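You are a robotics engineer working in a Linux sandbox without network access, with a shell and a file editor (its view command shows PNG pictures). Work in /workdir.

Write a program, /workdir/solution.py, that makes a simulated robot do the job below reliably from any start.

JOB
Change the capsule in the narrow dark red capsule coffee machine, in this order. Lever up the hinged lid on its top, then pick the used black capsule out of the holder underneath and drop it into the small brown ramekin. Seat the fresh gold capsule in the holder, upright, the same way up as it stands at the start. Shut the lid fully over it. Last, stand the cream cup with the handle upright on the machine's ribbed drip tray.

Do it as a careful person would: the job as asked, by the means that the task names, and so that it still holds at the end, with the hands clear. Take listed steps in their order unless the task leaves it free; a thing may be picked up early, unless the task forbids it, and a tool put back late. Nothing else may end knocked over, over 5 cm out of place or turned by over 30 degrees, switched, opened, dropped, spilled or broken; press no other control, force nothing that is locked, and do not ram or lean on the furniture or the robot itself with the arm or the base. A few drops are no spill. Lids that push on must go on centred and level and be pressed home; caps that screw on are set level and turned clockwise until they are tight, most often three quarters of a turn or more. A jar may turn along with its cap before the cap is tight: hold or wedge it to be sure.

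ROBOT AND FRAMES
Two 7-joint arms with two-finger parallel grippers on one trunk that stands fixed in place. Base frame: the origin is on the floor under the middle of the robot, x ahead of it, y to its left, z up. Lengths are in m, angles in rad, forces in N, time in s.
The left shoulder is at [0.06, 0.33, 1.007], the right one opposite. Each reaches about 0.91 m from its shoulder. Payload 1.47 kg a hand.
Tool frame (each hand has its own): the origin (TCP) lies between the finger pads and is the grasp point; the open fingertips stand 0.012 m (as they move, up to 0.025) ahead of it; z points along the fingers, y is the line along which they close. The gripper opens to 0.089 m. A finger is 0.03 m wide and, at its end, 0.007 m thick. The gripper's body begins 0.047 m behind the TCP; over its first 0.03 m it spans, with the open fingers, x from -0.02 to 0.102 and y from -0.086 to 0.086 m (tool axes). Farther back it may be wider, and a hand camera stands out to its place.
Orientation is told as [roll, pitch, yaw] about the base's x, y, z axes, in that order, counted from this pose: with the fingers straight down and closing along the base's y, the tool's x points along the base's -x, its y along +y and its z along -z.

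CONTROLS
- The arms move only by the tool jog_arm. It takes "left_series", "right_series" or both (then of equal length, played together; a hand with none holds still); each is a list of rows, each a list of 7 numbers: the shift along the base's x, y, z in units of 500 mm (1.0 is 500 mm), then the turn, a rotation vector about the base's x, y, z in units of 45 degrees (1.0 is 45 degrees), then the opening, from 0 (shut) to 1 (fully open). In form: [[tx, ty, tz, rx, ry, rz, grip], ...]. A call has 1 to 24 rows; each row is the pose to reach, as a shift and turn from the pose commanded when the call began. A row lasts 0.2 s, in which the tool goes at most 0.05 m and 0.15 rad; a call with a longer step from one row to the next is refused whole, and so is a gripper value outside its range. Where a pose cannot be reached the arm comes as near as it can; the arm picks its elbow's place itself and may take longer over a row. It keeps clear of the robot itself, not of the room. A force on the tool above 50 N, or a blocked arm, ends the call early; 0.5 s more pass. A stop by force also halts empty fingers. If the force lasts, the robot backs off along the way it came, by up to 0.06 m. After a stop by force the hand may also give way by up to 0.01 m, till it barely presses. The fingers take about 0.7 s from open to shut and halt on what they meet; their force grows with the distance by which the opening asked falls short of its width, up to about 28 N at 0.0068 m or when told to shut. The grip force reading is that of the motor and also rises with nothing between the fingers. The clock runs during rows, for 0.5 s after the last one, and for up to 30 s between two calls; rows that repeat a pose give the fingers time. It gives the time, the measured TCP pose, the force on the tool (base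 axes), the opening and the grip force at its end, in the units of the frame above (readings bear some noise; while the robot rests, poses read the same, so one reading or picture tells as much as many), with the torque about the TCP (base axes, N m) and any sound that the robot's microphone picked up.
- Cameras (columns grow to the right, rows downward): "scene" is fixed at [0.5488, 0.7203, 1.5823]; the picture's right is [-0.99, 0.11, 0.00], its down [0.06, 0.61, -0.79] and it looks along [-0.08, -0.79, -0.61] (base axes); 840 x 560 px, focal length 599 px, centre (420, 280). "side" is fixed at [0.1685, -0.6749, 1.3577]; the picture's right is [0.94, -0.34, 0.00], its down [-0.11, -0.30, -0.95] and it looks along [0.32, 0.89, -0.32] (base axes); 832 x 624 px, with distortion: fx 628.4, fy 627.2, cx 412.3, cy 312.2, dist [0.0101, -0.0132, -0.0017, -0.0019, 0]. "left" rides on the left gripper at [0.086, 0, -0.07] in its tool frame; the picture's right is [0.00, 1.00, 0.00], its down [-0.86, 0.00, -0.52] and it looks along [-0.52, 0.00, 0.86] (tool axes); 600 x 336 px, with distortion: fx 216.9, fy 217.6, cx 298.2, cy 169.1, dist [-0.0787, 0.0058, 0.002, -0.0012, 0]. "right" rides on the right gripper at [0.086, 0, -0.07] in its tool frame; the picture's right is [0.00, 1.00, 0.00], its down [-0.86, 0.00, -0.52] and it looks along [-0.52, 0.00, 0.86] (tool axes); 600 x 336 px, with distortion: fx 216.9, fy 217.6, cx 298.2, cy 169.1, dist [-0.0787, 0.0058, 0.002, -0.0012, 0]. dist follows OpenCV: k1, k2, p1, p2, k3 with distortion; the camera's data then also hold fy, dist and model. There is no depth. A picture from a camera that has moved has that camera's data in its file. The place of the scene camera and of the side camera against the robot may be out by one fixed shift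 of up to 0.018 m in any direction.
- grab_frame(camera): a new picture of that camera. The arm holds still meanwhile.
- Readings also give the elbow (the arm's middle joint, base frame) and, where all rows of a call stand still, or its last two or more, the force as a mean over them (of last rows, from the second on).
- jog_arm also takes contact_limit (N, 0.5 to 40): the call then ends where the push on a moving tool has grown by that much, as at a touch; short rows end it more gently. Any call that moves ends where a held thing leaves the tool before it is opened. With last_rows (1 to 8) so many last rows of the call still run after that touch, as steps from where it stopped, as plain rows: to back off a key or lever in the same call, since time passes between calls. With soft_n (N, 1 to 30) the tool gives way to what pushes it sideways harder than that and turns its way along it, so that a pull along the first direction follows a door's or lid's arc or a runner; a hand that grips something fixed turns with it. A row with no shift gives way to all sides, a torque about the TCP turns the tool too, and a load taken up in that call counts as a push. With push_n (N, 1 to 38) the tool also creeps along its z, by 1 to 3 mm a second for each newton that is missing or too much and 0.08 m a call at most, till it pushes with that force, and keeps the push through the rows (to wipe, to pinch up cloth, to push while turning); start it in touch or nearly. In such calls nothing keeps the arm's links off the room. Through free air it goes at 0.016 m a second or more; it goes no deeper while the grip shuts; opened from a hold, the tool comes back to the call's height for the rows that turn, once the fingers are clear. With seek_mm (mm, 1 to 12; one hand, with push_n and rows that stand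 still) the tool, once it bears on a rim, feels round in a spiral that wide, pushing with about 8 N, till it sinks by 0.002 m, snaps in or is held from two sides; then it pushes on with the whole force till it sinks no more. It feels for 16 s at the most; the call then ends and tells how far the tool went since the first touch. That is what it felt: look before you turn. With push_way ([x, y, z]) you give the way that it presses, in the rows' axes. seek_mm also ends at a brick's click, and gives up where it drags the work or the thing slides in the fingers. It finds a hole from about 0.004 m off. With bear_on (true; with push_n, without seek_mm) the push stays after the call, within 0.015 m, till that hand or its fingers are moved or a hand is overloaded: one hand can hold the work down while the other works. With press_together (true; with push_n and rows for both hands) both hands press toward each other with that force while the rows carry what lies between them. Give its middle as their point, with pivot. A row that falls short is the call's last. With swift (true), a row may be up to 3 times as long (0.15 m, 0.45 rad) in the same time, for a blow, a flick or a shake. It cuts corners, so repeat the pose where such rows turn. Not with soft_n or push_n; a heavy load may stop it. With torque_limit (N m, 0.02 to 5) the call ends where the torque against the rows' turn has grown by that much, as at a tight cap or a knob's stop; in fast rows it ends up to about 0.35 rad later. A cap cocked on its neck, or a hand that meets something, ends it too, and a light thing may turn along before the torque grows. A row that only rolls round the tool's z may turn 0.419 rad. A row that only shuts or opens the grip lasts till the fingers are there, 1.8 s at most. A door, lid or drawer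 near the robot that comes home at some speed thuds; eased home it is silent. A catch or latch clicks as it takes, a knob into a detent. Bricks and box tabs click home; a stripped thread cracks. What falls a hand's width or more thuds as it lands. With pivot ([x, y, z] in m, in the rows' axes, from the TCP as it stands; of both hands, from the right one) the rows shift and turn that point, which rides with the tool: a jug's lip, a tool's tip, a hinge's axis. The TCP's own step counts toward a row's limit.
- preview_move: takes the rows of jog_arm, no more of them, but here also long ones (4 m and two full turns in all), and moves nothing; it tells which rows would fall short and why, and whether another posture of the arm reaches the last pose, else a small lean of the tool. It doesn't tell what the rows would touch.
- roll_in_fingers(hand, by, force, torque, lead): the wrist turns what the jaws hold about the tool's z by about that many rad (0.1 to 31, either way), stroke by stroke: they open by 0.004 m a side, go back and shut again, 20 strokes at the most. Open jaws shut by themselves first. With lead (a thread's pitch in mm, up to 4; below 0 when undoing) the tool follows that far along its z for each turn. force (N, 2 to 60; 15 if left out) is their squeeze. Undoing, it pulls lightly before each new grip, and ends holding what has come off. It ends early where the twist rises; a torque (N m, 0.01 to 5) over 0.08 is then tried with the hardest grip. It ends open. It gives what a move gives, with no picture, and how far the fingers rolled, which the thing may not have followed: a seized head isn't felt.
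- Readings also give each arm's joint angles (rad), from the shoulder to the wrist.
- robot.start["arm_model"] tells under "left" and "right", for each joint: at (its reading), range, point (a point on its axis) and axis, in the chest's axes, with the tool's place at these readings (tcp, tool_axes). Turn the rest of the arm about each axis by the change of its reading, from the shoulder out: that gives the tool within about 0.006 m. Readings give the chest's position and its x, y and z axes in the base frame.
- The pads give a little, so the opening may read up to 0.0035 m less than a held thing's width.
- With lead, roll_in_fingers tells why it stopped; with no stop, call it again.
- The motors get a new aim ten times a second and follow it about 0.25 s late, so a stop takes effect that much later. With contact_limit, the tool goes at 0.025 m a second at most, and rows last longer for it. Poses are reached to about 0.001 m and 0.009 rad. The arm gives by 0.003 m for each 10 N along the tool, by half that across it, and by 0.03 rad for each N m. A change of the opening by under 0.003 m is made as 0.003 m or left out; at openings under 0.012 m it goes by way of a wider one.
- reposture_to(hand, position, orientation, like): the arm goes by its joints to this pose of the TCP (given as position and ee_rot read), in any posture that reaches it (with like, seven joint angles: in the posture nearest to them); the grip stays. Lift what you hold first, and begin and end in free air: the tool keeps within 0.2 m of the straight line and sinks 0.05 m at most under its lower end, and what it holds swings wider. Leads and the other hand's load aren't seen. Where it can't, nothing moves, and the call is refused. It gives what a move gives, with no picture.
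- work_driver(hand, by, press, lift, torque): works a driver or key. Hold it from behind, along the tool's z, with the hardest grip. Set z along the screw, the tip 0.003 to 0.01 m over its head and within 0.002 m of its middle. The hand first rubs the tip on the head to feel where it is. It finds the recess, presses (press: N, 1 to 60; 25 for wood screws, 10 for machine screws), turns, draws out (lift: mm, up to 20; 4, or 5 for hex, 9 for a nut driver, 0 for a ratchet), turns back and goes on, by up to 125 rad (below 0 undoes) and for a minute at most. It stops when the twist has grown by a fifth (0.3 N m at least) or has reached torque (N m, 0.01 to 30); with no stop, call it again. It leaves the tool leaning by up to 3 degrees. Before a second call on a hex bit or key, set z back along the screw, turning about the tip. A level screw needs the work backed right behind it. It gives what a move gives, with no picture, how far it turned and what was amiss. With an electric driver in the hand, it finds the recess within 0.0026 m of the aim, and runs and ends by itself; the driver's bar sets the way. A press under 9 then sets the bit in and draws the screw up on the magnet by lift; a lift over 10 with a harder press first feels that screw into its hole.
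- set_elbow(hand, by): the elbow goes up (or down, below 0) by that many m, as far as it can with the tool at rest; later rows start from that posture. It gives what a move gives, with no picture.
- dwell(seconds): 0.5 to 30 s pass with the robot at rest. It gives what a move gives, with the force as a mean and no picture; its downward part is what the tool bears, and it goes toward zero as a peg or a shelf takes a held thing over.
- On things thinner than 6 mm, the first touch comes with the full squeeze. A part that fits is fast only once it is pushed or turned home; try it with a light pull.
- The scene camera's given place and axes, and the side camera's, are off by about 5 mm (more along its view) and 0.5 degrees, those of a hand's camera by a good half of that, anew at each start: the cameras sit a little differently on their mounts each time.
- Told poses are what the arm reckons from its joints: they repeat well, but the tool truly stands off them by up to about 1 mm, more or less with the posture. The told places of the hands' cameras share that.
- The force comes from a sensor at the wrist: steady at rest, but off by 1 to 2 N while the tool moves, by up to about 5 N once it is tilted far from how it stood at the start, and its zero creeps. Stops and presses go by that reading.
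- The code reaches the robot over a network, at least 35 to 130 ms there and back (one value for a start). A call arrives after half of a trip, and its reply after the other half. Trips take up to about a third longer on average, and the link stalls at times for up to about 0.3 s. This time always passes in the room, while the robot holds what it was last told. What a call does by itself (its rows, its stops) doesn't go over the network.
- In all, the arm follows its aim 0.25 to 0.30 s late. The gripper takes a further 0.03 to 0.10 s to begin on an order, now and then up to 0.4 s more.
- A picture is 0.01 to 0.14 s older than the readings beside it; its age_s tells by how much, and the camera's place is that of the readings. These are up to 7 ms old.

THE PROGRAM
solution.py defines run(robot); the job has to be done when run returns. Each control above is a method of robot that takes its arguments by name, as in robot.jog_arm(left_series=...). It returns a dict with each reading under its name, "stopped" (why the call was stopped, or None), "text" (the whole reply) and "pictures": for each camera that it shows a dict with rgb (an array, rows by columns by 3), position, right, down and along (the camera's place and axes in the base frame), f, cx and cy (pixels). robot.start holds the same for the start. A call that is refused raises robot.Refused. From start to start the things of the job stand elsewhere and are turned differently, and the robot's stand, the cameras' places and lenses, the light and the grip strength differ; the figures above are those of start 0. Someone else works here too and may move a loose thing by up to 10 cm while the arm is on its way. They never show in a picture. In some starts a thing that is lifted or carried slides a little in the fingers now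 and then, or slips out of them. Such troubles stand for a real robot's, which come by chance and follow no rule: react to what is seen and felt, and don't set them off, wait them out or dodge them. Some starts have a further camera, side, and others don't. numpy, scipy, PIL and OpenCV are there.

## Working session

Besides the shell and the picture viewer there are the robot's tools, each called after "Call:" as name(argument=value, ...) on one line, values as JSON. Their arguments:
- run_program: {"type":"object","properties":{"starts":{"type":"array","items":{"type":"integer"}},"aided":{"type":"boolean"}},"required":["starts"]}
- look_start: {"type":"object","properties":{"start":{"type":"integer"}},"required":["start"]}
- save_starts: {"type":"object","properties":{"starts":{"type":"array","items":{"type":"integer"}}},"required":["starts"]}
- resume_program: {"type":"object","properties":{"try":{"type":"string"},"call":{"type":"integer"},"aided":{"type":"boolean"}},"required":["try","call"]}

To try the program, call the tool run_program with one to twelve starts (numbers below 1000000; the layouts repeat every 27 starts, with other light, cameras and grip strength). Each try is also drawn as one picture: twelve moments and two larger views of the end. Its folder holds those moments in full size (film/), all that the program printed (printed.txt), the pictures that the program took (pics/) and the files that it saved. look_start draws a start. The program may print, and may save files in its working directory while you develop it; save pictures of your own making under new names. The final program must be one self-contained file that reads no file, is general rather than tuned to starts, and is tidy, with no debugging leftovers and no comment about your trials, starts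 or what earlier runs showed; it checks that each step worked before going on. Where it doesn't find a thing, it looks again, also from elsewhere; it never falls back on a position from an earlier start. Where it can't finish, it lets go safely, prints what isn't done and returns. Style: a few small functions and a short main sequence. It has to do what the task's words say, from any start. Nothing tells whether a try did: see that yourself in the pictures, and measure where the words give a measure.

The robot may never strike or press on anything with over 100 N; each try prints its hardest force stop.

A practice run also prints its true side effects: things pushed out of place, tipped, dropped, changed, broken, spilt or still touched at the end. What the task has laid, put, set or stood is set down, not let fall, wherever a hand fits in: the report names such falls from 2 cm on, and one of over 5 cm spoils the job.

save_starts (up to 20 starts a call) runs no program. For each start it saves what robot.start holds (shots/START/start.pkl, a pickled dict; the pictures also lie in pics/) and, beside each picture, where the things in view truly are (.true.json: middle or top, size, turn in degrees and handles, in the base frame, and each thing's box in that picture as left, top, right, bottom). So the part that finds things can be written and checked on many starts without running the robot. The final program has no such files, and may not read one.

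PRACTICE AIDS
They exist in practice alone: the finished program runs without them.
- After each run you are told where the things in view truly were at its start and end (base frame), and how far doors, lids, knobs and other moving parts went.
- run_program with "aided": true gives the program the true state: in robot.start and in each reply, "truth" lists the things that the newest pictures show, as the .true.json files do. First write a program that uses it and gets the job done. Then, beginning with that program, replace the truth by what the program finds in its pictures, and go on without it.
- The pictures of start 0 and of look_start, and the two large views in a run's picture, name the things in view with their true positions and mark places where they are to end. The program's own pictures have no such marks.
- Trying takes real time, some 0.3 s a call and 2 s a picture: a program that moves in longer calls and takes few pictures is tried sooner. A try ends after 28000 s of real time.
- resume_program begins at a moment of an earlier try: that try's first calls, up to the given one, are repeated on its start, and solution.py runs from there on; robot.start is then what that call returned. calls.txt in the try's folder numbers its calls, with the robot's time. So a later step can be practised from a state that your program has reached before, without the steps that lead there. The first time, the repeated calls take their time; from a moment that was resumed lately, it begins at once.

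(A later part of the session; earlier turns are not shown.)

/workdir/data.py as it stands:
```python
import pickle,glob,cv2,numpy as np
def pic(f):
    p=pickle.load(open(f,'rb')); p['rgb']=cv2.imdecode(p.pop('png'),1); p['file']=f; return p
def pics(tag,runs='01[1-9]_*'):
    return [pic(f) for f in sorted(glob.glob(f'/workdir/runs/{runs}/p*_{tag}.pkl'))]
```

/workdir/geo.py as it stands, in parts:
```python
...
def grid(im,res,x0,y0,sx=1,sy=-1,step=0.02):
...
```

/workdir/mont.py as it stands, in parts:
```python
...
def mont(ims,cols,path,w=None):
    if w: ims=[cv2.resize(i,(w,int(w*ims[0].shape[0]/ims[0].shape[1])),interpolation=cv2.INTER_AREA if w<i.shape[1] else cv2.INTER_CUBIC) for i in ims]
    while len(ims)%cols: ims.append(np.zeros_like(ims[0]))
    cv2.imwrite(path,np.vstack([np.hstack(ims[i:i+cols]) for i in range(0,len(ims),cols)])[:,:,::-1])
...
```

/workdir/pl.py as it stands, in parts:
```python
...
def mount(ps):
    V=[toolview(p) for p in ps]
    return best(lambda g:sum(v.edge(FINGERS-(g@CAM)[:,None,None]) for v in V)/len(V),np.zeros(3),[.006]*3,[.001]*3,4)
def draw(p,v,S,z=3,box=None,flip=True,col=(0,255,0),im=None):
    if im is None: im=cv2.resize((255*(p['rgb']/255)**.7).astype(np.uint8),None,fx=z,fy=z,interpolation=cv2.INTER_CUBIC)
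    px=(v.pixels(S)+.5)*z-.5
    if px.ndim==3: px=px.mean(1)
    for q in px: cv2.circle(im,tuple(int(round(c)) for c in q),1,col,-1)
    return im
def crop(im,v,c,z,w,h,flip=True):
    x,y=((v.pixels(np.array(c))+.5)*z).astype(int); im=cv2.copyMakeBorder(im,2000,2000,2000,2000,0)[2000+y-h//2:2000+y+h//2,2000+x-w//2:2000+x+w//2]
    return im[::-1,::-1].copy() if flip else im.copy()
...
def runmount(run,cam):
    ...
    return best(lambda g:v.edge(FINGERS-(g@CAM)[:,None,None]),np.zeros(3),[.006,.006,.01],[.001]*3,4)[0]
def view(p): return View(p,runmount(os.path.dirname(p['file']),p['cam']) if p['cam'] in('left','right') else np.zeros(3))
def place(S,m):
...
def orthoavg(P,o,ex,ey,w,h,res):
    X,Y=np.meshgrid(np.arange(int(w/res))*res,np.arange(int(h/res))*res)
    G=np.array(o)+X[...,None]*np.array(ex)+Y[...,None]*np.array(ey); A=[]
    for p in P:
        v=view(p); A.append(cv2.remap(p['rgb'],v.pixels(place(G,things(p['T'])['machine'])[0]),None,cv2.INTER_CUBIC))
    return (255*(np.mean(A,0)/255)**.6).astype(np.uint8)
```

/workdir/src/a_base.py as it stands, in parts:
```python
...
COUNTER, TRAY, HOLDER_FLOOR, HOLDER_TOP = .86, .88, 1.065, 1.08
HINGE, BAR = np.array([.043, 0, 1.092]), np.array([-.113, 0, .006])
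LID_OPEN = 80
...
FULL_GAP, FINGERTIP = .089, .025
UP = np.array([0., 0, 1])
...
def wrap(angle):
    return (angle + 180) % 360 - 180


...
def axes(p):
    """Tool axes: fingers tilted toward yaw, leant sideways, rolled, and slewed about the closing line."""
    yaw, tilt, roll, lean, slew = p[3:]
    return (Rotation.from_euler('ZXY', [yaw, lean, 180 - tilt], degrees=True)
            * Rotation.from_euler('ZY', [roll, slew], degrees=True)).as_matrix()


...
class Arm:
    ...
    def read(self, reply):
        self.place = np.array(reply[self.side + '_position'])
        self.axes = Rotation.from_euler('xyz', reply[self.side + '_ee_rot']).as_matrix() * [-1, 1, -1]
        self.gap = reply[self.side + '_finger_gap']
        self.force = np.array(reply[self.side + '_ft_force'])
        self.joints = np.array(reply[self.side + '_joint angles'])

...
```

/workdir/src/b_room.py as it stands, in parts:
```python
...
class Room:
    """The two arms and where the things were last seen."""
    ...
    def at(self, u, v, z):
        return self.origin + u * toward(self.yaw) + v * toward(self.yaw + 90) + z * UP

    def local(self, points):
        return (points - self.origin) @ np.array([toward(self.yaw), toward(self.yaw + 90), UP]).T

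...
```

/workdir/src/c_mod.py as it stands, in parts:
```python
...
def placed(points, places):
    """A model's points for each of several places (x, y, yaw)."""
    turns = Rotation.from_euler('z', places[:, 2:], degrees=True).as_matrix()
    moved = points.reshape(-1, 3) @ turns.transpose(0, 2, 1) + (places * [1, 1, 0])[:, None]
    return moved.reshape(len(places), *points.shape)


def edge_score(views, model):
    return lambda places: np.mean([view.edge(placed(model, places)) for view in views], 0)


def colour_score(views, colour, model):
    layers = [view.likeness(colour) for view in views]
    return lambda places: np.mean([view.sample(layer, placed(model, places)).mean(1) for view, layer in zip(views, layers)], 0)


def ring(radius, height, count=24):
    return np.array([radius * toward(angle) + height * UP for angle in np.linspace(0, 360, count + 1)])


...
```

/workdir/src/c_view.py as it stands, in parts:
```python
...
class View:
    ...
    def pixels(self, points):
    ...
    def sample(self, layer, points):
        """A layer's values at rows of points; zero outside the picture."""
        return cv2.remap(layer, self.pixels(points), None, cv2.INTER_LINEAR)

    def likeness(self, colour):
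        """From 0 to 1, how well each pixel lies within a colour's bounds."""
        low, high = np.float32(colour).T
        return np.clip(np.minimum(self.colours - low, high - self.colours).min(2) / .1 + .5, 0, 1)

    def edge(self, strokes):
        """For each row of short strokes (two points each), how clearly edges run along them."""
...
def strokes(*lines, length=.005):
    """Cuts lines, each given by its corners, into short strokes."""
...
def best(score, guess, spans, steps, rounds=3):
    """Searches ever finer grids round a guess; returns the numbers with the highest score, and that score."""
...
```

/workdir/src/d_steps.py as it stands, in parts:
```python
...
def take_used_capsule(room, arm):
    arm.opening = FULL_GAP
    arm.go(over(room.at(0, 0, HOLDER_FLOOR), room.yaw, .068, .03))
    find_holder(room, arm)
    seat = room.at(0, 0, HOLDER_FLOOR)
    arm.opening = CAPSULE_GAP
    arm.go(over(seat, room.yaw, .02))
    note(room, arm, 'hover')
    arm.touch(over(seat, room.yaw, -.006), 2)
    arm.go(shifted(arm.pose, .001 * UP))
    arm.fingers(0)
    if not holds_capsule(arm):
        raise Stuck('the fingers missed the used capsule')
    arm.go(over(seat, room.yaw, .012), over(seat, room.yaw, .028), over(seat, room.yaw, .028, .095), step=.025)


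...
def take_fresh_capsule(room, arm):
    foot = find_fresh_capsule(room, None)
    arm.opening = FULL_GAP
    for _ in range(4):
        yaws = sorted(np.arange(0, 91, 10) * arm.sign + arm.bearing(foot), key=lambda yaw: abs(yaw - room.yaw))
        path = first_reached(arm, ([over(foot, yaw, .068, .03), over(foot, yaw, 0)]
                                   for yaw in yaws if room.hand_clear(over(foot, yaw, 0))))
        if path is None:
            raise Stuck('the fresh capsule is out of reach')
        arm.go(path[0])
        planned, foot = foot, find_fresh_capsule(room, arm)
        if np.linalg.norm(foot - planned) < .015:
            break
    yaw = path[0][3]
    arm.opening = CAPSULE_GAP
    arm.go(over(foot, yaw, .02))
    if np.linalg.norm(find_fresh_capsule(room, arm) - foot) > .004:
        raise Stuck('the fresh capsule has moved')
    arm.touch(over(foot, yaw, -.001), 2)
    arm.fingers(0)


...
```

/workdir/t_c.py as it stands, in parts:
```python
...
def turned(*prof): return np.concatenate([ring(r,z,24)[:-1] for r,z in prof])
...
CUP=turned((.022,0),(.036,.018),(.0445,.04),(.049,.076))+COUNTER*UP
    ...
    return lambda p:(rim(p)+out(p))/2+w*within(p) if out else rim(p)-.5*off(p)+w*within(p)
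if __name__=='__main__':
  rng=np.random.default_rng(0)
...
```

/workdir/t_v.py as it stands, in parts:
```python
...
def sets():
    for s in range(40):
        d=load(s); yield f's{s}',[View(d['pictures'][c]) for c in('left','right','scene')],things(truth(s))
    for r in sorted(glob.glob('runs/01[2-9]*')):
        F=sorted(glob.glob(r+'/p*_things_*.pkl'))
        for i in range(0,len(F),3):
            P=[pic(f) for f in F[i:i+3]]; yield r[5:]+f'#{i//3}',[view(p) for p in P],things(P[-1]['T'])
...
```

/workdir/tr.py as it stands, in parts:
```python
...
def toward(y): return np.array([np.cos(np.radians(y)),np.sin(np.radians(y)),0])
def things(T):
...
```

View /workdir/v/a.png

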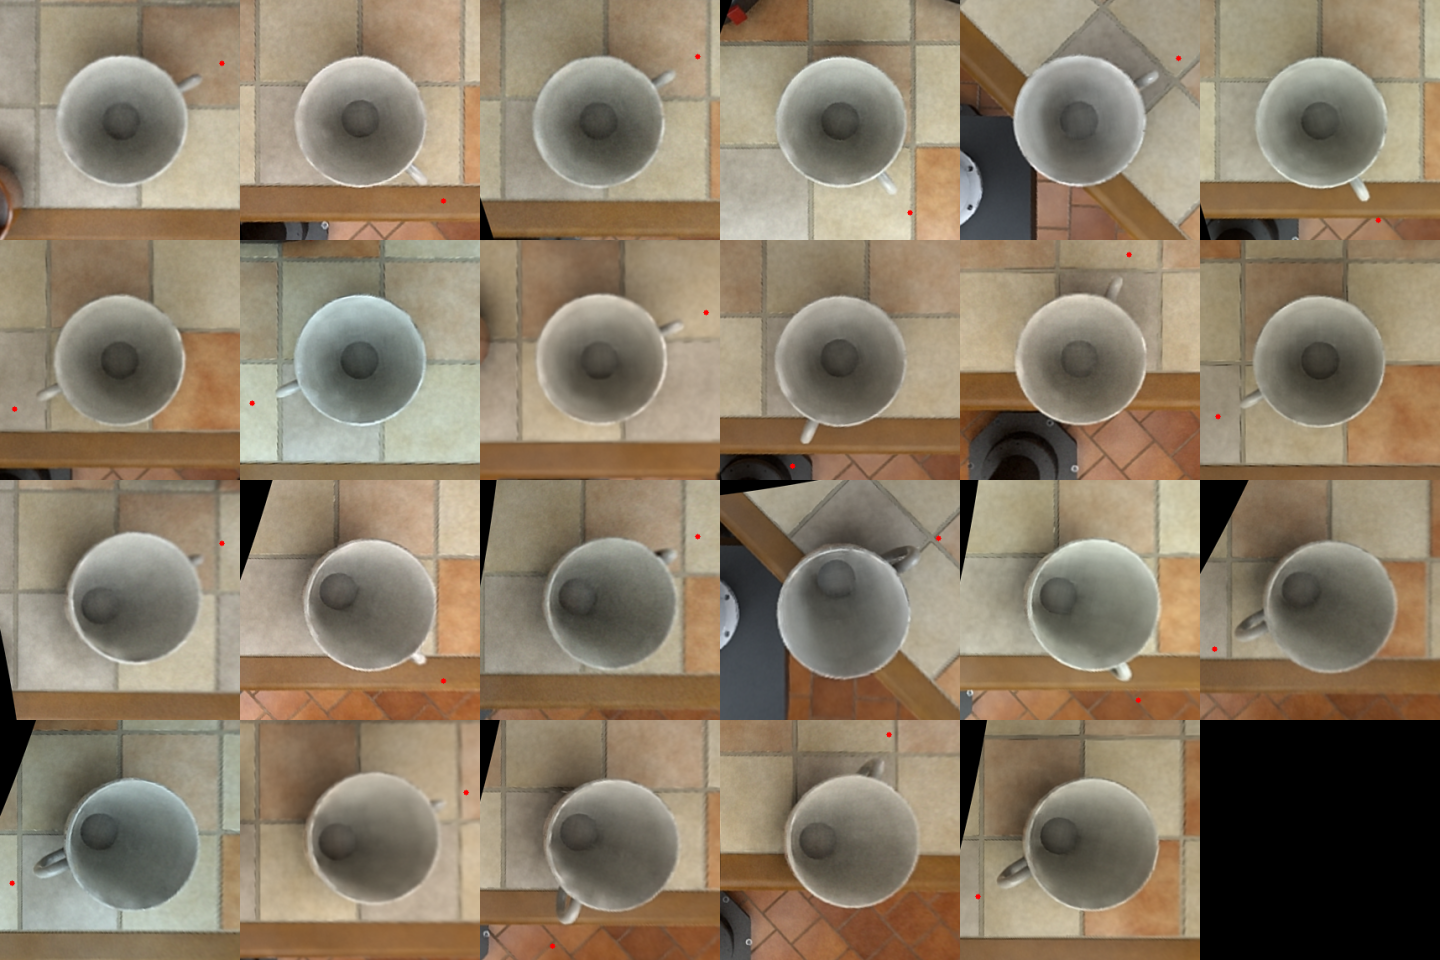

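```bash
cd /workdir && cat > t_h.py <<'E'
from t_c import *
RIM=strokes(ring(.048,COUNTER+.078,32),length=.02)
def outline(view,body,guess,length=.002):
    hull=cv2.convexHull(view.pixels(placed(body,guess[None])[0]),returnPoints=False).ravel()
    return strokes(body[np.r_[hull,hull[0]]],length=length)
ball=np.array([np.cos(e)*toward(a)+np.sin(e)*UP for a in range(0,360,30) for e in(-1,-.5,0,.5,1)])
H=np.arange(0,360,3)
def feats(v,a,tip=.074,rad=.0055):
    HANDLE=np.concatenate([np.array([r,0,COUNTER+z])+rad*ball for r,z in((.045,.057),(.062,.06),(tip-.002,.052),(tip,.043),(.065,.031),(.04,.024))])
    cup=cv2.convexHull(v.pixels(placed(CUP,a[None])[0])); out=[]
    for h in H:
        pl=np.array([a[0],a[1],h]); S=placed(outline(v,HANDLE,pl),pl[None])[0]
        S=S[[cv2.pointPolygonTest(cup,q,True)<-3 for q in v.pixels(S.mean(1)).tolist()]]
        if len(S)<1: out.append([0,0,0,0]); continue
        e=v.edge(S[:,None]); P=S.mean(1); n=np.cross(S[:,1]-S[:,0],P-v.place); n/=np.linalg.norm(n,axis=1,keepdims=True)
        d=v.sample(v.colours,(P+.003*n)[None])[0]-v.sample(v.colours,(P-.003*n)[None])[0]
        out.append([len(S),e.sum(),np.minimum(e,.2).sum(),np.clip(d[:,1]-d[:,0],-.08,.08).sum()])
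    return np.array(out)
if __name__=='__main__':
 for tip,rad in((.074,.0055),(.076,.0055),(.076,.0045)):
  D={}
  for tag in('cupv','cupo','cups'):
    for p in pics(tag+'_open_*'):
        v=view(p); o=things(p['T']); t=o['cup']*[1,1,0]; a,s=best(edge_score([v],RIM),t,[.012,.012,0],[.002,.002,1],3)
        D.setdefault(os.path.dirname(p['file']),{'h':o['handle']})[tag]=feats(v,a,tip,rad)
  for w in([-.08,1,0,0],[-.06,0,1,0],[-.06,0,1,1],[-.06,0,1,-1],[-.06,0,1,2],[-.06,0,1,-2]):
    row=[]
    for tags in(['cupv'],['cupo'],['cupv','cupo']):
        R=[]
        for d in D.values():
            S=sum(d[t]@w/np.sqrt(d[t][:,0]+5) for t in tags); x=np.abs(wrap(H-d['h'])); R.append([x[S.argmax()],S[x<=9].max()-S[x>15].max()])
        R=np.array(R); row.append(f"{R[:,0].max():.0f} {np.percentile(R[:,1],[0,10,50])}")
    print(tip,rad,w,*row,sep=' | ')
E
python3 t_h.py
```

```text
0.074 | 0.0055 | [-0.08, 1, 0, 0] | 103 [-0.08  0.01  0.25] | 133 [-0.47 -0.13  0.27] | 115 [-0.02  0.16  0.65]
0.074 | 0.0055 | [-0.06, 0, 1, 0] | 5 [0.11 0.12 0.27] | 79 [-0.22  0.1   0.27] | 2 [0.19 0.3  0.64]
0.074 | 0.0055 | [-0.06, 0, 1, 1] | 170 [-0.49 -0.22 -0.05] | 157 [-0.31 -0.29 -0.16] | 136 [-0.5  -0.46 -0.08]
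0.074 | 0.0055 | [-0.06, 0, 1, -1] | 5 [0.22 0.33 0.57] | 86 [-0.2   0.12  0.56] | 2 [0.71 0.93 1.28]
0.074 | 0.0055 | [-0.06, 0, 1, 2] | 170 [-0.68 -0.4  -0.07] | 157 [-0.79 -0.58 -0.2 ] | 164 [-0.94 -0.78 -0.07]
0.074 | 0.0055 | [-0.06, 0, 1, -2] | 2 [0.26 0.48 0.81] | 86 [-0.21  0.07  0.86] | 2 [1.01 1.3  1.87]
0.076 | 0.0055 | [-0.08, 1, 0, 0] | 4 [0.01 0.01 0.14] | 133 [-0.44 -0.37  0.16] | 133 [-0.05  0.14  0.59]
0.076 | 0.0055 | [-0.06, 0, 1, 0] | 5 [0.03 0.04 0.12] | 89 [-0.1  -0.03  0.18] | 2 [0.17 0.2  0.54]
0.076 | 0.0055 | [-0.06, 0, 1, 1] | 170 [-0.46 -0.33  0.  ] | 154 [-0.45 -0.34 -0.12] | 147 [-0.62 -0.49 -0.13]
0.076 | 0.0055 | [-0.06, 0, 1, -1] | 2 [0.18 0.27 0.47] | 115 [-0.    0.05  0.47] | 2 [0.71 0.88 1.26]
0.076 | 0.0055 | [-0.06, 0, 1, 2] | 170 [-0.66 -0.55 -0.  ] | 154 [-0.84 -0.68 -0.38] | 136 [-1.07 -0.84 -0.15]
0.076 | 0.0055 | [-0.06, 0, 1, -2] | 2 [0.3  0.43 0.72] | 2 [0.05 0.09 0.73] | 2 [1.07 1.26 1.78]
0.076 | 0.0045 | [-0.08, 1, 0, 0] | 121 [-0.14 -0.07  0.32] | 115 [-0.29 -0.09  0.28] | 2 [0.14 0.26 0.79]
0.076 | 0.0045 | [-0.06, 0, 1, 0] | 3 [0.05 0.07 0.24] | 79 [-0.06  0.13  0.29] | 2 [0.23 0.36 0.7 ]
0.076 | 0.0045 | [-0.06, 0, 1, 1] | 170 [-0.37 -0.29 -0.02] | 165 [-0.29 -0.22 -0.1 ] | 145 [-0.5  -0.48 -0.04]
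0.076 | 0.0045 | [-0.06, 0, 1, -1] | 3 [0.34 0.42 0.51] | 86 [-0.02  0.18  0.56] | 2 [0.98 1.02 1.38]
0.076 | 0.0045 | [-0.06, 0, 1, 2] | 170 [-0.6  -0.56 -0.05] | 165 [-0.65 -0.6  -0.18] | 136 [-1.06 -0.72 -0.06]
0.076 | 0.0045 | [-0.06, 0, 1, -2] | 2 [0.5  0.6  0.73] | 3 [0.   0.1  0.84] | 2 [1.41 1.53 1.96]
```

```bash
cd /workdir && cat > t_g.py <<'E'
from t_c import *
from t_h import outline
for nm,P,key,pts in(('cup',pics('cup?_open_*')+pics('cup_*'),'cup',ring(.04,.07)),('gold',pics('goldv_open_*')+pics('gold_left'),'gold',ring(.006,.015)),('goldseat',pics('seated_*'),'gold',ring(.005,.02)),('ram',pics('dropped_*')+pics('ramekin_*'),'ramekin',ring(.034,.035)),('used',pics('dropped_*'),'used',ring(.005,.02)),('usedhold',pics('holder_*'),'used',ring(.005,.02))):
    A=np.array([np.median(view(p).sample(view(p).colours,(things(p['T'])[key]+pts)[None])[0],0) for p in P]); print(nm,len(A),*np.percentile(A,[0,10,50,90,100],axis=0).T)
E
python3 t_g.py
python3 - <<'E'
from t_c import *
from t_h import outline
P=pics('goldv_open_*'); rng=np.random.default_rng(0)
CAP=turned((.0185,.001),(.012,.0225),(.006,.026),(.001,.027))
t=Rotation.from_euler('y',-107.6,degrees=True); LY=t.apply(CAP); LY-=[LY[:,0].mean(),0,LY[:,2].min()]
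def sc(v,body,g,w=.5):
    S=outline(v,body,g); dots=S.mean(1); mid=dots.mean(0); away=dots-mid; away/=np.linalg.norm(away,axis=1,keepdims=True)
    e=edge_score([v],S); a_=colour_score([v],GOLD,dots-.002*away); b_=colour_score([v],GOLD,dots+.002*away)
    return lambda q:e(q)+w*(a_(q)-b_(q))
ims=[]
for p in P:
    v=view(p); t=things(p['T'])['gold']*[1,1,0]; g=t+rng.uniform(-1,1,3)*[.004,.004,0]
    a,s=best(sc(v,CAP+.863*UP,g),g,[.012,.012,0],[.0015,.0015,1],3)
    L=[best(sc(v,LY+.863*UP,g+[0,0,h]),g+[0,0,h],[.012,.012,15],[.002,.002,10],2) for h in range(0,360,30)]
    print((a-t)*1000,s.round(2),max(l[1] for l in L).round(2)); ims.append(crop(draw(p,v,placed(outline(v,CAP+.863*UP,a),a[None])[0],3),v,t+.87*UP,3,240,240))
mont(ims,6,'v/a.png')
E
```

```text
cup 87 [-0.08 -0.01  0.01  0.04  0.06] [-0.13 -0.12 -0.09 -0.04 -0.02] [4.65 4.79 4.96 5.13 5.22]
gold 37 [0.29 0.31 0.34 0.38 0.45] [-0.99 -0.96 -0.9  -0.84 -0.83] [3.88 3.95 4.12 4.28 4.4 ]
goldseat 13 [0.   0.06 0.4  0.42 0.45] [-1.   -0.99 -0.92 -0.16  0.  ] [0.   0.72 3.77 3.96 4.04]
ram 26 [0.38 0.41 0.45 0.52 0.53] [-0.72 -0.68 -0.49 -0.41 -0.36] [3.64 3.74 4.05 4.3  4.33]
used 13 [-0.07 -0.05  0.    0.04  0.06] [-0.    0.05  0.1   0.14  0.17] [2.49 2.66 2.79 3.02 3.05]
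usedhold 14 [0.01 0.02 0.03 0.07 0.08] [-0.01 -0.    0.04  0.08  0.08] [2.39 2.4  2.48 2.52 2.56]
[-0.03  0.41  0.  ] 0.96 0.63
[ 0.26 -0.87  0.  ] 1.01 0.6
[ 0.85 -0.41  0.  ] 0.95 0.59
[0.48 1.03 0.  ] 0.98 0.6
[-1.27  0.02  0.  ] 0.99 0.64
[ 0.78 -0.09  0.  ] 0.93 0.56
[ 0.65 -0.62  0.  ] 0.99 0.62
[-0.01  0.24  0.  ] 0.97 0.59
[ 0.55 -0.18  0.  ] 0.93 0.61
[ 0.47 -1.89  0.  ] 0.96 0.6
[0.76 0.99 0.  ] 0.89 0.54
[ 0.65 -1.3   0.  ] 0.98 0.64
```

View /workdir/v/a.png

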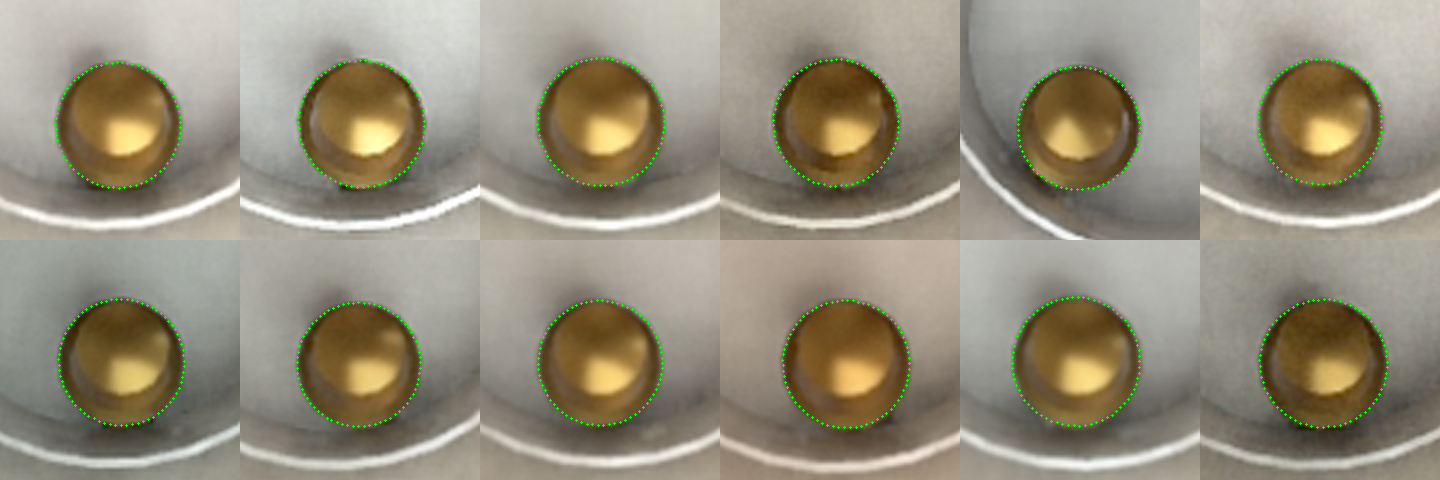

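```bash
cd /workdir
python3 - <<'E'
from t_c import *; from geo import grid
H=[p for p in pics('holder_*')+pics('seated_*') if things(p['T'])['lid']>79 and p['position'][2]>1.17]
R=Rotation.from_euler('y',80,degrees=True); r=.00025
ex=np.array([0,-1,0]); ey=R.apply([1,0,0]); o=HINGE+R.apply([-.13,.06,.006])
a=grid(orthoavg(H,o,ex,ey,.12,.14,r),r,.06,-.13,-1,1,.01)
o=HINGE+R.apply([-.13,.06,-.011]); b=grid(orthoavg(H,o,ex,ey,.12,.14,r),r,.06,-.13,-1,1,.01)
M=[p for p in pics('machine_*') if things(p['T'])['lid']<1]
c=grid(orthoavg(M,[-.07,.06,1.17],[0,-1,0],[0,0,-1],.12,.14,r),r,.06,1.17,-1,-1,.01)
mont([a,b,c],3,'v/a.png')
for tag in('holder','seated','seat1','hover'):
    A=[]
    for p in pics(tag+'_*','01[23]*'):
        v=view(p); m=things(p['T'])['machine']
        pts=np.concatenate([ring(.006,z,6) for z in(.014,.02)])+[m[0],m[1],1.065]
        A.append([v.sample(v.likeness(c),pts[None]).mean() for c in(BLACK,GOLD,CRIMSON)]+list(np.median(v.sample(v.colours,pts[None])[0],0)))
    print(tag,*np.percentile(A,[0,50,100],axis=0).T)
E
```

```text
holder [1. 1. 1.] [0. 0. 0.] [0. 0. 0.] [-0.01  0.02  0.06] [-0.01  0.06  0.1 ] [2.39 2.47 2.61]
seated [0. 0. 0.] [0.98 1.   1.  ] [0. 0. 0.] [0.32 0.39 0.43] [-0.95 -0.91 -0.83] [3.6  3.83 3.95]
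seat1 [0.   0.   0.06] [0.13 0.17 0.96] [0.   0.42 0.7 ] [0.36 0.5  0.65] [-0.92  0.05  0.15] [3.04 3.49 4.11]
hover [1. 1. 1.] [0. 0. 0.] [0. 0. 0.] [-0.05 -0.01  0.05] [0.01 0.08 0.13] [2.34 2.48 2.55]
```

View /workdir/v/a.png

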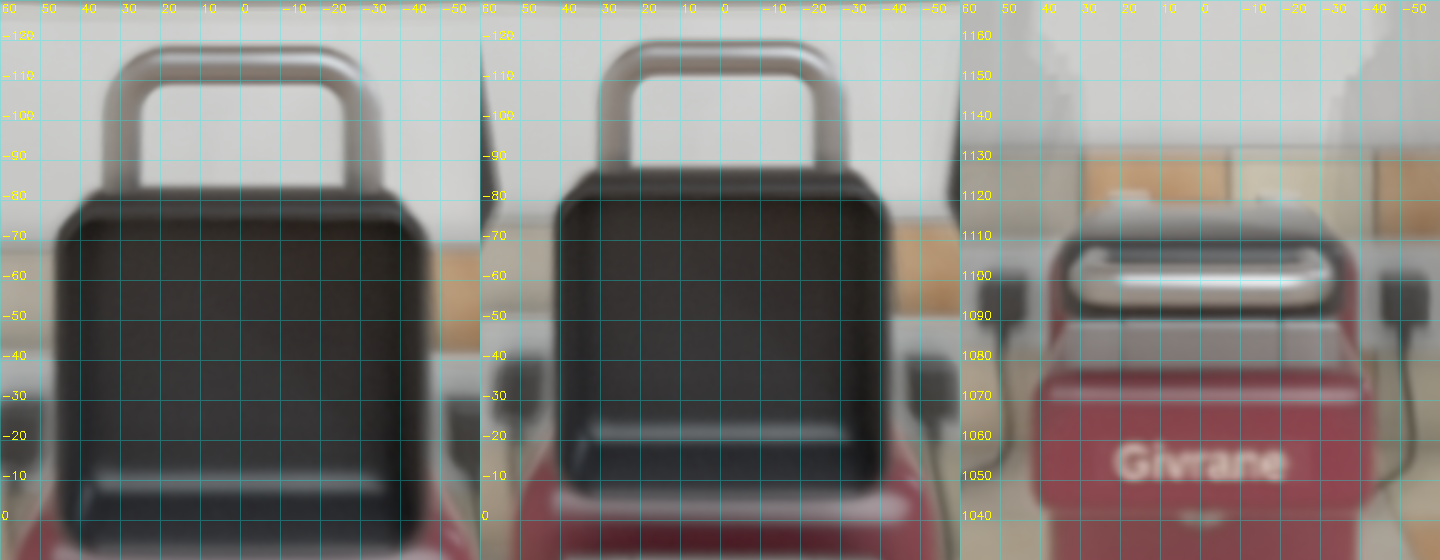

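```bash
cd /workdir && mkdir -p old && cp -r src old/src_013 && cat > src/c_view.py <<'E'
# ---------------------------------------------------------------- pictures

class View:
    """A picture, as colours (log red/green, log blue/green, log green) and edges, with its camera."""

    def __init__(self, picture, mount=(0, 0, 0)):
        self.axes = np.array([picture['right'], picture['down'], picture['along']])
        self.place = picture['position'] + mount @ self.axes
        self.focus = np.array([picture['f'], picture.get('fy', picture['f'])])
        self.centre = np.array([picture['cx'], picture['cy']])
        self.lens = picture.get('dist', np.zeros(5))
        light = cv2.GaussianBlur(np.log(picture['rgb'].astype(np.float32) + 8), (0, 0), .8)
        red, green, blue = cv2.split(light)
        self.colours, self.paleness, self.masks = np.dstack([red - green, blue - green, green]), blue - red, {}
        dx, dy = (cv2.Sobel(light, -1, *order, scale=1 / 8) for order in ((1, 0), (0, 1)))
        self.edges = np.dstack([(dx * dx).sum(2), (dx * dy).sum(2), (dy * dy).sum(2)])

    def pixels(self, points):
        seen = (points - self.place) @ self.axes.T
        depth = np.maximum(seen[..., 2], .01)
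        x, y = (np.clip(seen[..., k] / depth, -2, 2) for k in (0, 1))
        k1, k2, p1, p2, _ = self.lens
        square = x * x + y * y
        scale = 1 + square * (k1 + k2 * square) + 2 * (p1 * y + p2 * x)
        pixels = np.stack([x * scale + p2 * square, y * scale + p1 * square], -1) * self.focus + self.centre
        return pixels.astype(np.float32)

    def sample(self, layer, points):
        """A layer's values at rows of points; zero outside the picture."""
        return cv2.remap(layer, self.pixels(points), None, cv2.INTER_LINEAR)

    def share(self, colour, points):
        """For each row of points, the share of them that has the colour."""
        if colour not in self.masks:
            low, high = np.float32(colour).T
            self.masks[colour] = np.clip(np.minimum(self.colours - low, high - self.colours).min(2) / .1 + .5, 0, 1)
        return self.sample(self.masks[colour], points).mean(-1)

    def edge(self, lines):
        """For each row of strokes, how clearly edges run along them."""
        ends = self.pixels(lines)
        x, y = np.moveaxis(ends[..., 1, :] - ends[..., 0, :], -1, 0)
        xx, xy, yy = np.moveaxis(cv2.remap(self.edges, ends.mean(-2), None, cv2.INTER_LINEAR), -1, 0)
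        along = np.clip((xx * x * x + 2 * xy * x * y + yy * y * y) / (x * x + y * y + 1e-9), 0, xx + yy)
        return ((xx + yy - along) ** .25 - along ** .25).mean(-1)

    def outline(self, body, place):
        """The strokes round a convex body as it shows at a place, and points just within and beyond them."""
        points = placed(body, place)[0]
        hull = cv2.convexHull(self.pixels(points), returnPoints=False).ravel()
        lines = strokes(points[np.r_[hull, hull[0]]], length=.002)
        middles = lines.mean(1)
        outward = np.cross(lines[:, 1] - lines[:, 0], middles - self.place)
        outward *= .0025 / np.linalg.norm(outward, axis=1, keepdims=True)
        return lines, middles - outward, middles + outward


def strokes(*lines, length=.005):
    """Cuts lines, each given by its corners, into short strokes of two points."""
    pieces = []
    for line in lines:
        for a, b in zip(line, line[1:]):
            cuts = np.linspace(a, b, int(np.linalg.norm(np.subtract(b, a)) / length) + 2)
            pieces += zip(cuts, cuts[1:])
    return np.array(pieces)


def mirrored(*lines):
    return [np.multiply(line, [1, side, 1]) for line in lines for side in (1, -1)]


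def ring(radius, height, count=24):
    return np.array([radius * toward(angle) + height * UP for angle in np.linspace(0, 360, count + 1)])


def turned(*profile):
    return np.concatenate([ring(radius, height)[1:] for radius, height in profile])


def placed(points, places):
    """A model's points for each of one or more places (x, y, z, yaw)."""
    places = np.atleast_2d(places)
    turns = Rotation.from_euler('z', places[:, 3:], degrees=True).as_matrix()
    moved = points.reshape(-1, 3) @ turns.transpose(0, 2, 1) + places[:, None, :3]
    return moved.reshape(len(places), *points.shape)


def best(score, guess, spans, steps, rounds=3):
    """Searches ever finer grids round a guess; returns the numbers with the highest score, and that score."""
    for _ in range(rounds):
        counts = np.round(np.divide(spans, steps))
        grid = guess + np.array(list(product(*(np.arange(-n, n + 1) for n in counts)))) * steps
        scores = np.concatenate([score(part) for part in np.array_split(grid, len(grid) // 500 + 1)])
        guess, spans, steps = grid[scores.argmax()], np.minimum(spans, steps), np.divide(steps, 2)
    return guess, scores.max()


# The camera's place and the outline of the open fingers, in tool axes.
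CAMERA = np.array([.086, 0, -.07])
FINGERS = strokes(*mirrored(
    [(-.0158, .0444, -.018), (-.0148, .0444, .008)], [(-.011, .0444, .0112), (.011, .0444, .0112)],
    [(.015, .0455, .0088), (.015, .0495, .0095)], [(.015, .051, .005), (.015, .054, -.018)]), length=.002)


def hand_view(arm, picture=None):
    """A picture from a hand's camera; where the open fingers appear in it tells how it sits on its mount."""
    picture = picture or arm.robot.grab_frame(camera=arm.side)['pictures'][arm.side]
    if arm.gap > FULL_GAP - .001:
        arm.open_pictures.append(picture['rgb'])
        view = View({**picture, 'rgb': np.mean(arm.open_pictures, 0)})
        fingers = arm.place + FINGERS @ arm.axes.T
        arm.mount, _ = best(lambda mounts: view.edge(fingers - (mounts @ view.axes)[:, None, None]),
                            0, (.007, .007, .01), (.001, .001, .001))
    return View(picture, arm.mount)


def scene_view(room):
    return View(room.robot.grab_frame(camera='scene')['pictures']['scene'])


E
cat > src/c_mod.py <<'E'
# ---------------------------------------------------------------- what the things look like

# Bounds of colours, as a View has them.
CRIMSON = (.45, 2), (.03, 1), (2, 5)
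BROWN = (.4, .85), (-1.1, -.4), (2.8, 4.75)
CREAM = (-.14, .1), (-.2, .08), (4.2, 6)
GOLD = (.12, .55), (-1.6, -.52), (2.5, 6)
BLACK = (-.25, .25), (-.3, .3), (0, 3.6)

# In the machine's frame: points within its red parts, and its edges.
RED_PARTS = np.array([*product((.06, .11, .16), (-.045, .045), (.9, .96, 1.02, 1.07)),
                      *product((-.035, 0, .03), (-.04, 0, .04), (1.035, 1.055))])
FRONT_EDGES = mirrored([(-.034, 0, 1.08), (-.034, .036, 1.08)], [(-.034, 0, 1.066), (-.034, .036, 1.066)],
                       [(-.039, .0475, 1.034), (-.039, .0475, 1.058)], [(-.042, 0, 1.0275), (-.042, .04, 1.0275)])
MACHINE_EDGES = strokes(*FRONT_EDGES, *mirrored(
    [(-.076, 0, .86), (-.076, .06, .86)], [(-.07, .063, .868), (.045, .063, .868)],
    [(-.071, 0, .88), (-.071, .055, .88)], [(.05, 0, .88), (.05, .055, .88)],
    [(.052, .06, .9), (.052, .06, 1.)]), length=.01)
HOLDER_EDGES = strokes(*FRONT_EDGES, *mirrored(
    [(-.022, 0, 1.08), (-.022, .022, 1.08), (.022, .022, 1.08)],
    [(-.034, .0392, 1.08), (.034, .0392, 1.08), (.034, .015, 1.08)]))

# From the hinge of the shut lid: the middle line of its bar, and the edges of the bar's legs.
BAR_LINE = strokes([BAR - (0, .02, 0), BAR + (0, .02, 0)], length=.003)
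BAR_LEGS = strokes(*mirrored(*([(-.087, v, .006), (-.103, v, .006)] for v in (.0248, .0338))))

# From their feet: the cup, its handle, and a capsule standing and lying with its flange toward x.
CUP_BODY = turned((.022, 0), (.036, .018), (.0445, .04), (.049, .076))
CUP_HANDLE = np.concatenate([turned((.0024, -.0038), (.0045, 0), (.0024, .0038))[::2] + (reach, 0, z) for reach, z in (
    (.045, .057), (.062, .06), (.074, .052), (.076, .043), (.065, .031), (.04, .024))])
STANDING = turned((.0185, .001), (.012, .0225), (.006, .026), (.001, .027))
LYING = Rotation.from_euler('y', -107.6, degrees=True).apply(STANDING) + (.01, 0, .018)


class Vessel:
    """Shows as an edge along its rim, with none just beyond, and as its colour within."""
    level, distance = .26, .22

    def __init__(self, name, radius, height, colour):
        self.name, self.height, self.colour = name, height, colour
        self.rim, self.beyond = (strokes(ring(r, height, 32), length=.02) for r in (radius, radius + .01))
        self.within = np.r_[ring(.8 * radius, height, 10), ring(.45 * radius, .6 * height, 5)]

    def score(self, view, places):
        edges = view.edge(placed(self.rim, places)) - .5 * view.edge(placed(self.beyond, places))
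        return edges + .2 * view.share(self.colour, placed(self.within, places)) - .1


class Capsule:
    """Shows as a spot of its colour."""
    level, distance, height = .6, .18, .014
    within, beyond = np.r_[ring(.009, height, 8), ring(.004, height, 4)], ring(.032, height, 16)

    def __init__(self, name, colour):
        self.name, self.colour = name, colour

    def score(self, view, places):
        return view.share(self.colour, placed(self.within, places)) - view.share(self.colour, placed(self.beyond, places))

    def fit(self, view, body, place):
        """Shifts the body from a place till its outline fits; returns the place and how well it fits."""
        lines, within, beyond = view.outline(body, place)

        def score(shifts):
            step = view.share(self.colour, placed(within, shifts)) - view.share(self.colour, placed(beyond, shifts))
            return view.edge(placed(lines, shifts)) + step / 2

        shift, fit = best(score, 0, (.012, .012, 0, 0), (.002, .002, 1, 1))
        return place + shift, fit

    def attitude(self, view, near):
        """The capsule's foot, and the direction of its flange if it lies, else None."""
        standing, fit = self.fit(view, STANDING, np.r_[near + .002 * UP, 0])
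        lying, other = max((self.fit(view, LYING, np.r_[near + .002 * UP, yaw]) for yaw in range(0, 360, 10)),
                           key=lambda result: result[1])
        return (standing[:3], None) if fit > other else (lying[:3], lying[3])


RAMEKIN, CUP = Vessel('ramekin', .039, .043, BROWN), Vessel('cup', .048, .078, CREAM)
USED, FRESH = Capsule('used capsule', BLACK), Capsule('fresh capsule', GOLD)


def handle_direction(view, foot):
    """The direction in which a pale stub stands out from the cup."""
    cup = cv2.convexHull(view.pixels(foot + CUP_BODY))

    def score(yaw):
        lines, within, beyond = view.outline(CUP_HANDLE, np.r_[foot, yaw])
        seen = np.array([cv2.pointPolygonTest(cup, pixel, True) < -3 for pixel in view.pixels(within).tolist()])
        paler = np.subtract(*view.sample(view.paleness, np.array([within, beyond])))
        signs = np.minimum(view.edge(lines[:, None]), .2) + 2 * paler.clip(-.08, .08) - .06
        return signs[seen].sum() / np.sqrt(seen.sum() + 5)

    return max(range(0, 360, 3), key=score)


def on_lid(points, angle):
    """Points of the shut lid, from its hinge, in the machine's frame when it is opened by the angle."""
    return HINGE + points @ Rotation.from_euler('y', angle, degrees=True).as_matrix().T


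def lid_angle(room, view):
    def score(angle):
        bar = on_lid(BAR_LINE, angle)
        lines = np.r_[on_lid(BAR_LEGS, angle), bar + .0047 * UP, bar - .0047 * UP]
        return view.edge(placed(lines, np.r_[room.origin, room.yaw]))[0]

    return max(range(LID_OPEN + 1), key=score)


def locate(room, thing, views, near=None, misses=()):
    """The foot of a thing on the counter or the tray, near a place if one is given; None if it does not show."""
    def places(grid):
        u, v = grid.T[..., None]
        return np.c_[room.at(u, v, np.where((abs(u + .01) < .06) & (abs(v) < .06), TRAY, COUNTER)), 0 * u]

    def score(grid):
        feet = places(grid)
        allowed = (abs(grid[:, 0] + .12) < .19) & np.all([np.linalg.norm(feet[:, :3] - miss, axis=1) > .04 for miss in misses], 0)
        return np.linalg.norm([thing.score(view, feet).clip(0) for view in views], 3, axis=0) * allowed

    middle, spans = ((-.12, -.1), (.19, .58)) if near is None else (room.local(near)[:2], (.13, .13))
    spot, clearness = best(score, middle, spans, (.004, .004))
    return places(spot[None])[0, :3] if clearness > thing.level else None


E
python3 - <<'E'
s=open('/workdir/pl.py').read()
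s=s.replace("def view(p): return View(p,runmount(os.path.dirname(p['file']),p['cam']) if p['cam'] in('left','right') else np.zeros(3))","def view(p): return View(p,(p['mount'] if 'mount' in p else runmount(os.path.dirname(p['file']),p['cam'])) if p['cam'] in('left','right') else np.zeros(3))")
s+='''
def fakeroom(m):
    r=Room.__new__(Room); r.origin=np.r_[m[:2],0]; r.yaw=m[2]; r.ramekin=r.cup=None; return r
LAST=[0]; _best=best
def best(*a,**k):
    r=_best(*a,**k); LAST[0]=r[1]; return r
'''
open('/workdir/pl.py','w').write(s)
E
cat > t_l.py <<'E'
from t_v import *
def ev(name,items,thing,key,near):
    R=[];N=[]; lv=thing.level; thing.level=-1
    for nm,V,o in items:
        if key not in o or o[key][2]>.89: continue
        r=fakeroom(o['machine']); n=o[key]+[.02,.03,0] if near else None
        a=locate(r,thing,V,n); s=LAST[0]; b=locate(r,thing,V,n,[o[key]]); R.append([np.linalg.norm((a-o[key])[:2])*1000,s,LAST[0],*r.local(b)[:2]]); N.append(nm)
    thing.level=lv; R=np.array(R); i=np.argsort(R[:,1]-R[:,2])
    print(name,len(R),'err',np.percentile(R[:,0],[50,90,100]),'true',np.percentile(R[:,1],[0,10,50]),'false',np.percentile(R[:,2],[50,90,100]),[(N[k],R[k].round(2).tolist()) for k in i[:2]])
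def one(P): return [(p['file'][14:],[view(p)],things(p['T'])) for p in P]
if __name__=='__main__':
  S=[x for x in sets() if x[0][0]!='s' and x[0][-1] in '01' and x[0][2]=='3' or x[0][0]=='s' and int(x[0][1:])%3==1]+[(r,[view(pic(f)) for f in sorted(glob.glob(r+'/p*_things_*'))],things(pic(glob.glob(r+'/p03*')[0])['T'])) for r in sorted(glob.glob('runs/014*'))]
  ev('cup',S,CUP,'cup',0); ev('ram',S,RAMEKIN,'ramekin',0); ev('gold',S,FRESH,'gold',0); ev('used',S,USED,'used',0)
  ev('cupv',one(pics('cupv_open_*')),CUP,'cup',1); ev('cuplow',one([p for p in pics('cup_*') if p['position'][2]<=1.03]),CUP,'cup',1)
  ev('ram',one(pics('ramekin_*')+pics('dropped_*')),RAMEKIN,'ramekin',1); ev('goldv',one(pics('goldv_open_*')),FRESH,'gold',1); ev('goldlow',one(pics('gold_left')),FRESH,'gold',1);  ev('usedram',one(pics('dropped_*')),USED,'used',1)
  E=[]
  for p in pics('cupv_open_*'):
    v=view(p); o=things(p['T']); r=fakeroom(o['machine']); t=time.time(); E.append(wrap(handle_direction(v,locate(r,CUP,[v],o['cup']))-o['handle']))
  print('handle',E,time.time()-t); E=[]
  for p in pics('goldv_open_*'):
    v=view(p); o=things(p['T']); r=fakeroom(o['machine']); t=time.time(); f,h=FRESH.attitude(v,locate(r,FRESH,[v],o['gold'])); E.append((np.round((f-o['gold'])[:2]*1000,1).tolist(),h))
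  print('gold',E,time.time()-t)
  print('lid',[(lid_angle(fakeroom(things(p['T'])['machine']),view(p)),things(p['T'])['lid']) for p in pics('machine_*')+pics('holder_*')])
E
python3 t_l.py
```

```text
cup 43 err [ 3.16 11.51 14.84] true [0.35 0.39 0.44] false [0.26 0.29 0.3 ] [('013_start7#0', [0.28, 0.35, 0.27, 0.0, -0.58]), ('s37', [3.16, 0.41, 0.3, 0.02, -0.56])]
ram 43 err [ 2.24 16.01 28.64] true [0.47 0.54 0.58] false [0.11 0.14 0.16] [('013_start7#1', [16.97, 0.47, 0.14, -0.15, -0.25]), ('013_start7#0', [17.69, 0.51, 0.16, -0.14, -0.25])]
gold 34 err [ 4.74  7.78 13.04] true [1.13 1.24 1.33] false [0.91 1.   1.03] [('s37', [2.0, 1.13, 0.92, -0.06, -0.16]), ('runs/014_start20', [5.39, 1.26, 1.03, -0.27, 0.24])]
used 9 err [257.6  534.31 535.39] true [0.84 0.88 0.93] false [0.92 1.02 1.09] [('013_start13#1', [234.88, 0.89, 0.89, 0.02, -0.28]), ('013_start15#1', [396.89, 1.09, 1.09, 0.05, -0.26])]
cupv 12 err [1.41 2.21 3.14] true [0.37 0.38 0.4 ] false [0.11 0.17 0.19] [('014_start1/p06_cupv_open_right.pkl', [0.0, 0.4, 0.19, -0.18, -0.31]), ('014_start11/p06_cupv_open_right.pkl', [2.0, 0.37, 0.14, -0.18, -0.48])]
cuplow 9 err [1.41 2.3  2.56] true [0.27 0.28 0.4 ] false [0.19 0.2  0.21] [('013_start22/p18_cup_right.pkl', [1.0, 0.31, 0.19, -0.24, -0.52]), ('013_start13/p18_cup_right.pkl', [2.0, 0.29, 0.16, -0.19, -0.5])]
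ram 26 err [2.24 3.58 4.12] true [0.32 0.34 0.39] false [0.05 0.08 0.11] [('012_start12/p08_ramekin_left.pkl', [3.16, 0.35, 0.11, -0.05, -0.16]), ('013_start3/p07_ramekin_left.pkl', [2.24, 0.35, 0.1, -0.04, -0.26])]
goldv 12 err [5.75 8.87 9.09] true [1. 1. 1.] false [0.84 0.88 0.88] [('014_start20/p04_goldv_open_left.pkl', [7.21, 1.0, 0.88, -0.26, 0.21]), ('014_start17/p04_goldv_open_left.pkl', [4.0, 1.0, 0.88, -0.26, 0.21])]
goldlow 25 err [ 3.61 11.02 12.04] true [1. 1. 1.] false [0.72 0.94 0.97] [('013_start22/p10_gold_left.pkl', [2.24, 1.0, 0.97, -0.27, 0.28]), ('012_start23/p12_gold_left.pkl', [1.0, 1.0, 0.94, -0.27, 0.28])]
usedram 13 err [ 6.71  9.38 11.  ] true [0.92 0.92 0.99] false [0.62 0.84 0.91] [('013_start22/p08_dropped_left.pkl', [4.12, 0.93, 0.86, -0.1, -0.33]), ('013_start7/p08_dropped_left.pkl', [8.94, 0.99, 0.91, -0.02, -0.28])]
handle [-2.0, -1.0, -3.0, -1.0, -2.0, 3.0, 2.0, 2.0, 0.0, 0.0, -2.0, 1.0] 0.16140151023864746
gold [([0.5, 0.0], None), ([0.5, -1.0], None), ([1.0, 0.0], None), ([1.0, 1.0], None), ([-1.1, -0.3], None), ([1.0, 0.0], None), ([1.0, -0.5], None), ([0.0, 0.5], None), ([1.0, 0.0], None), ([0.5, -2.0], None), ([1.0, 1.0], None), ([1.0, -1.0], None)] 0.29793429374694824
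lid [(0, -0.0), (0, -0.0), (3, -0.0), (1, -0.0), (4, -0.0), (0, -0.0), (0, -0.0), (1, -0.0), (0, -0.0), (0, -0.0), (0, -0.0), (0, -0.0), (0, -0.0), (1, -0.0), (0, -0.0), (5, -0.0), (0, -0.0), (0, -0.0), (0, -0.0), (0, -0.0), (0, -0.0), (80, 79.9), (8, 79.1), (80, 79.5), (80, 79.6), (80, 79.7), (80, 79.9), (79, 79.4), (80, 80.0), (8, 80.0), (80, 79.7), (80, 80.0), (80, 80.0), (80, 80.0), (80, 80.0)]
```

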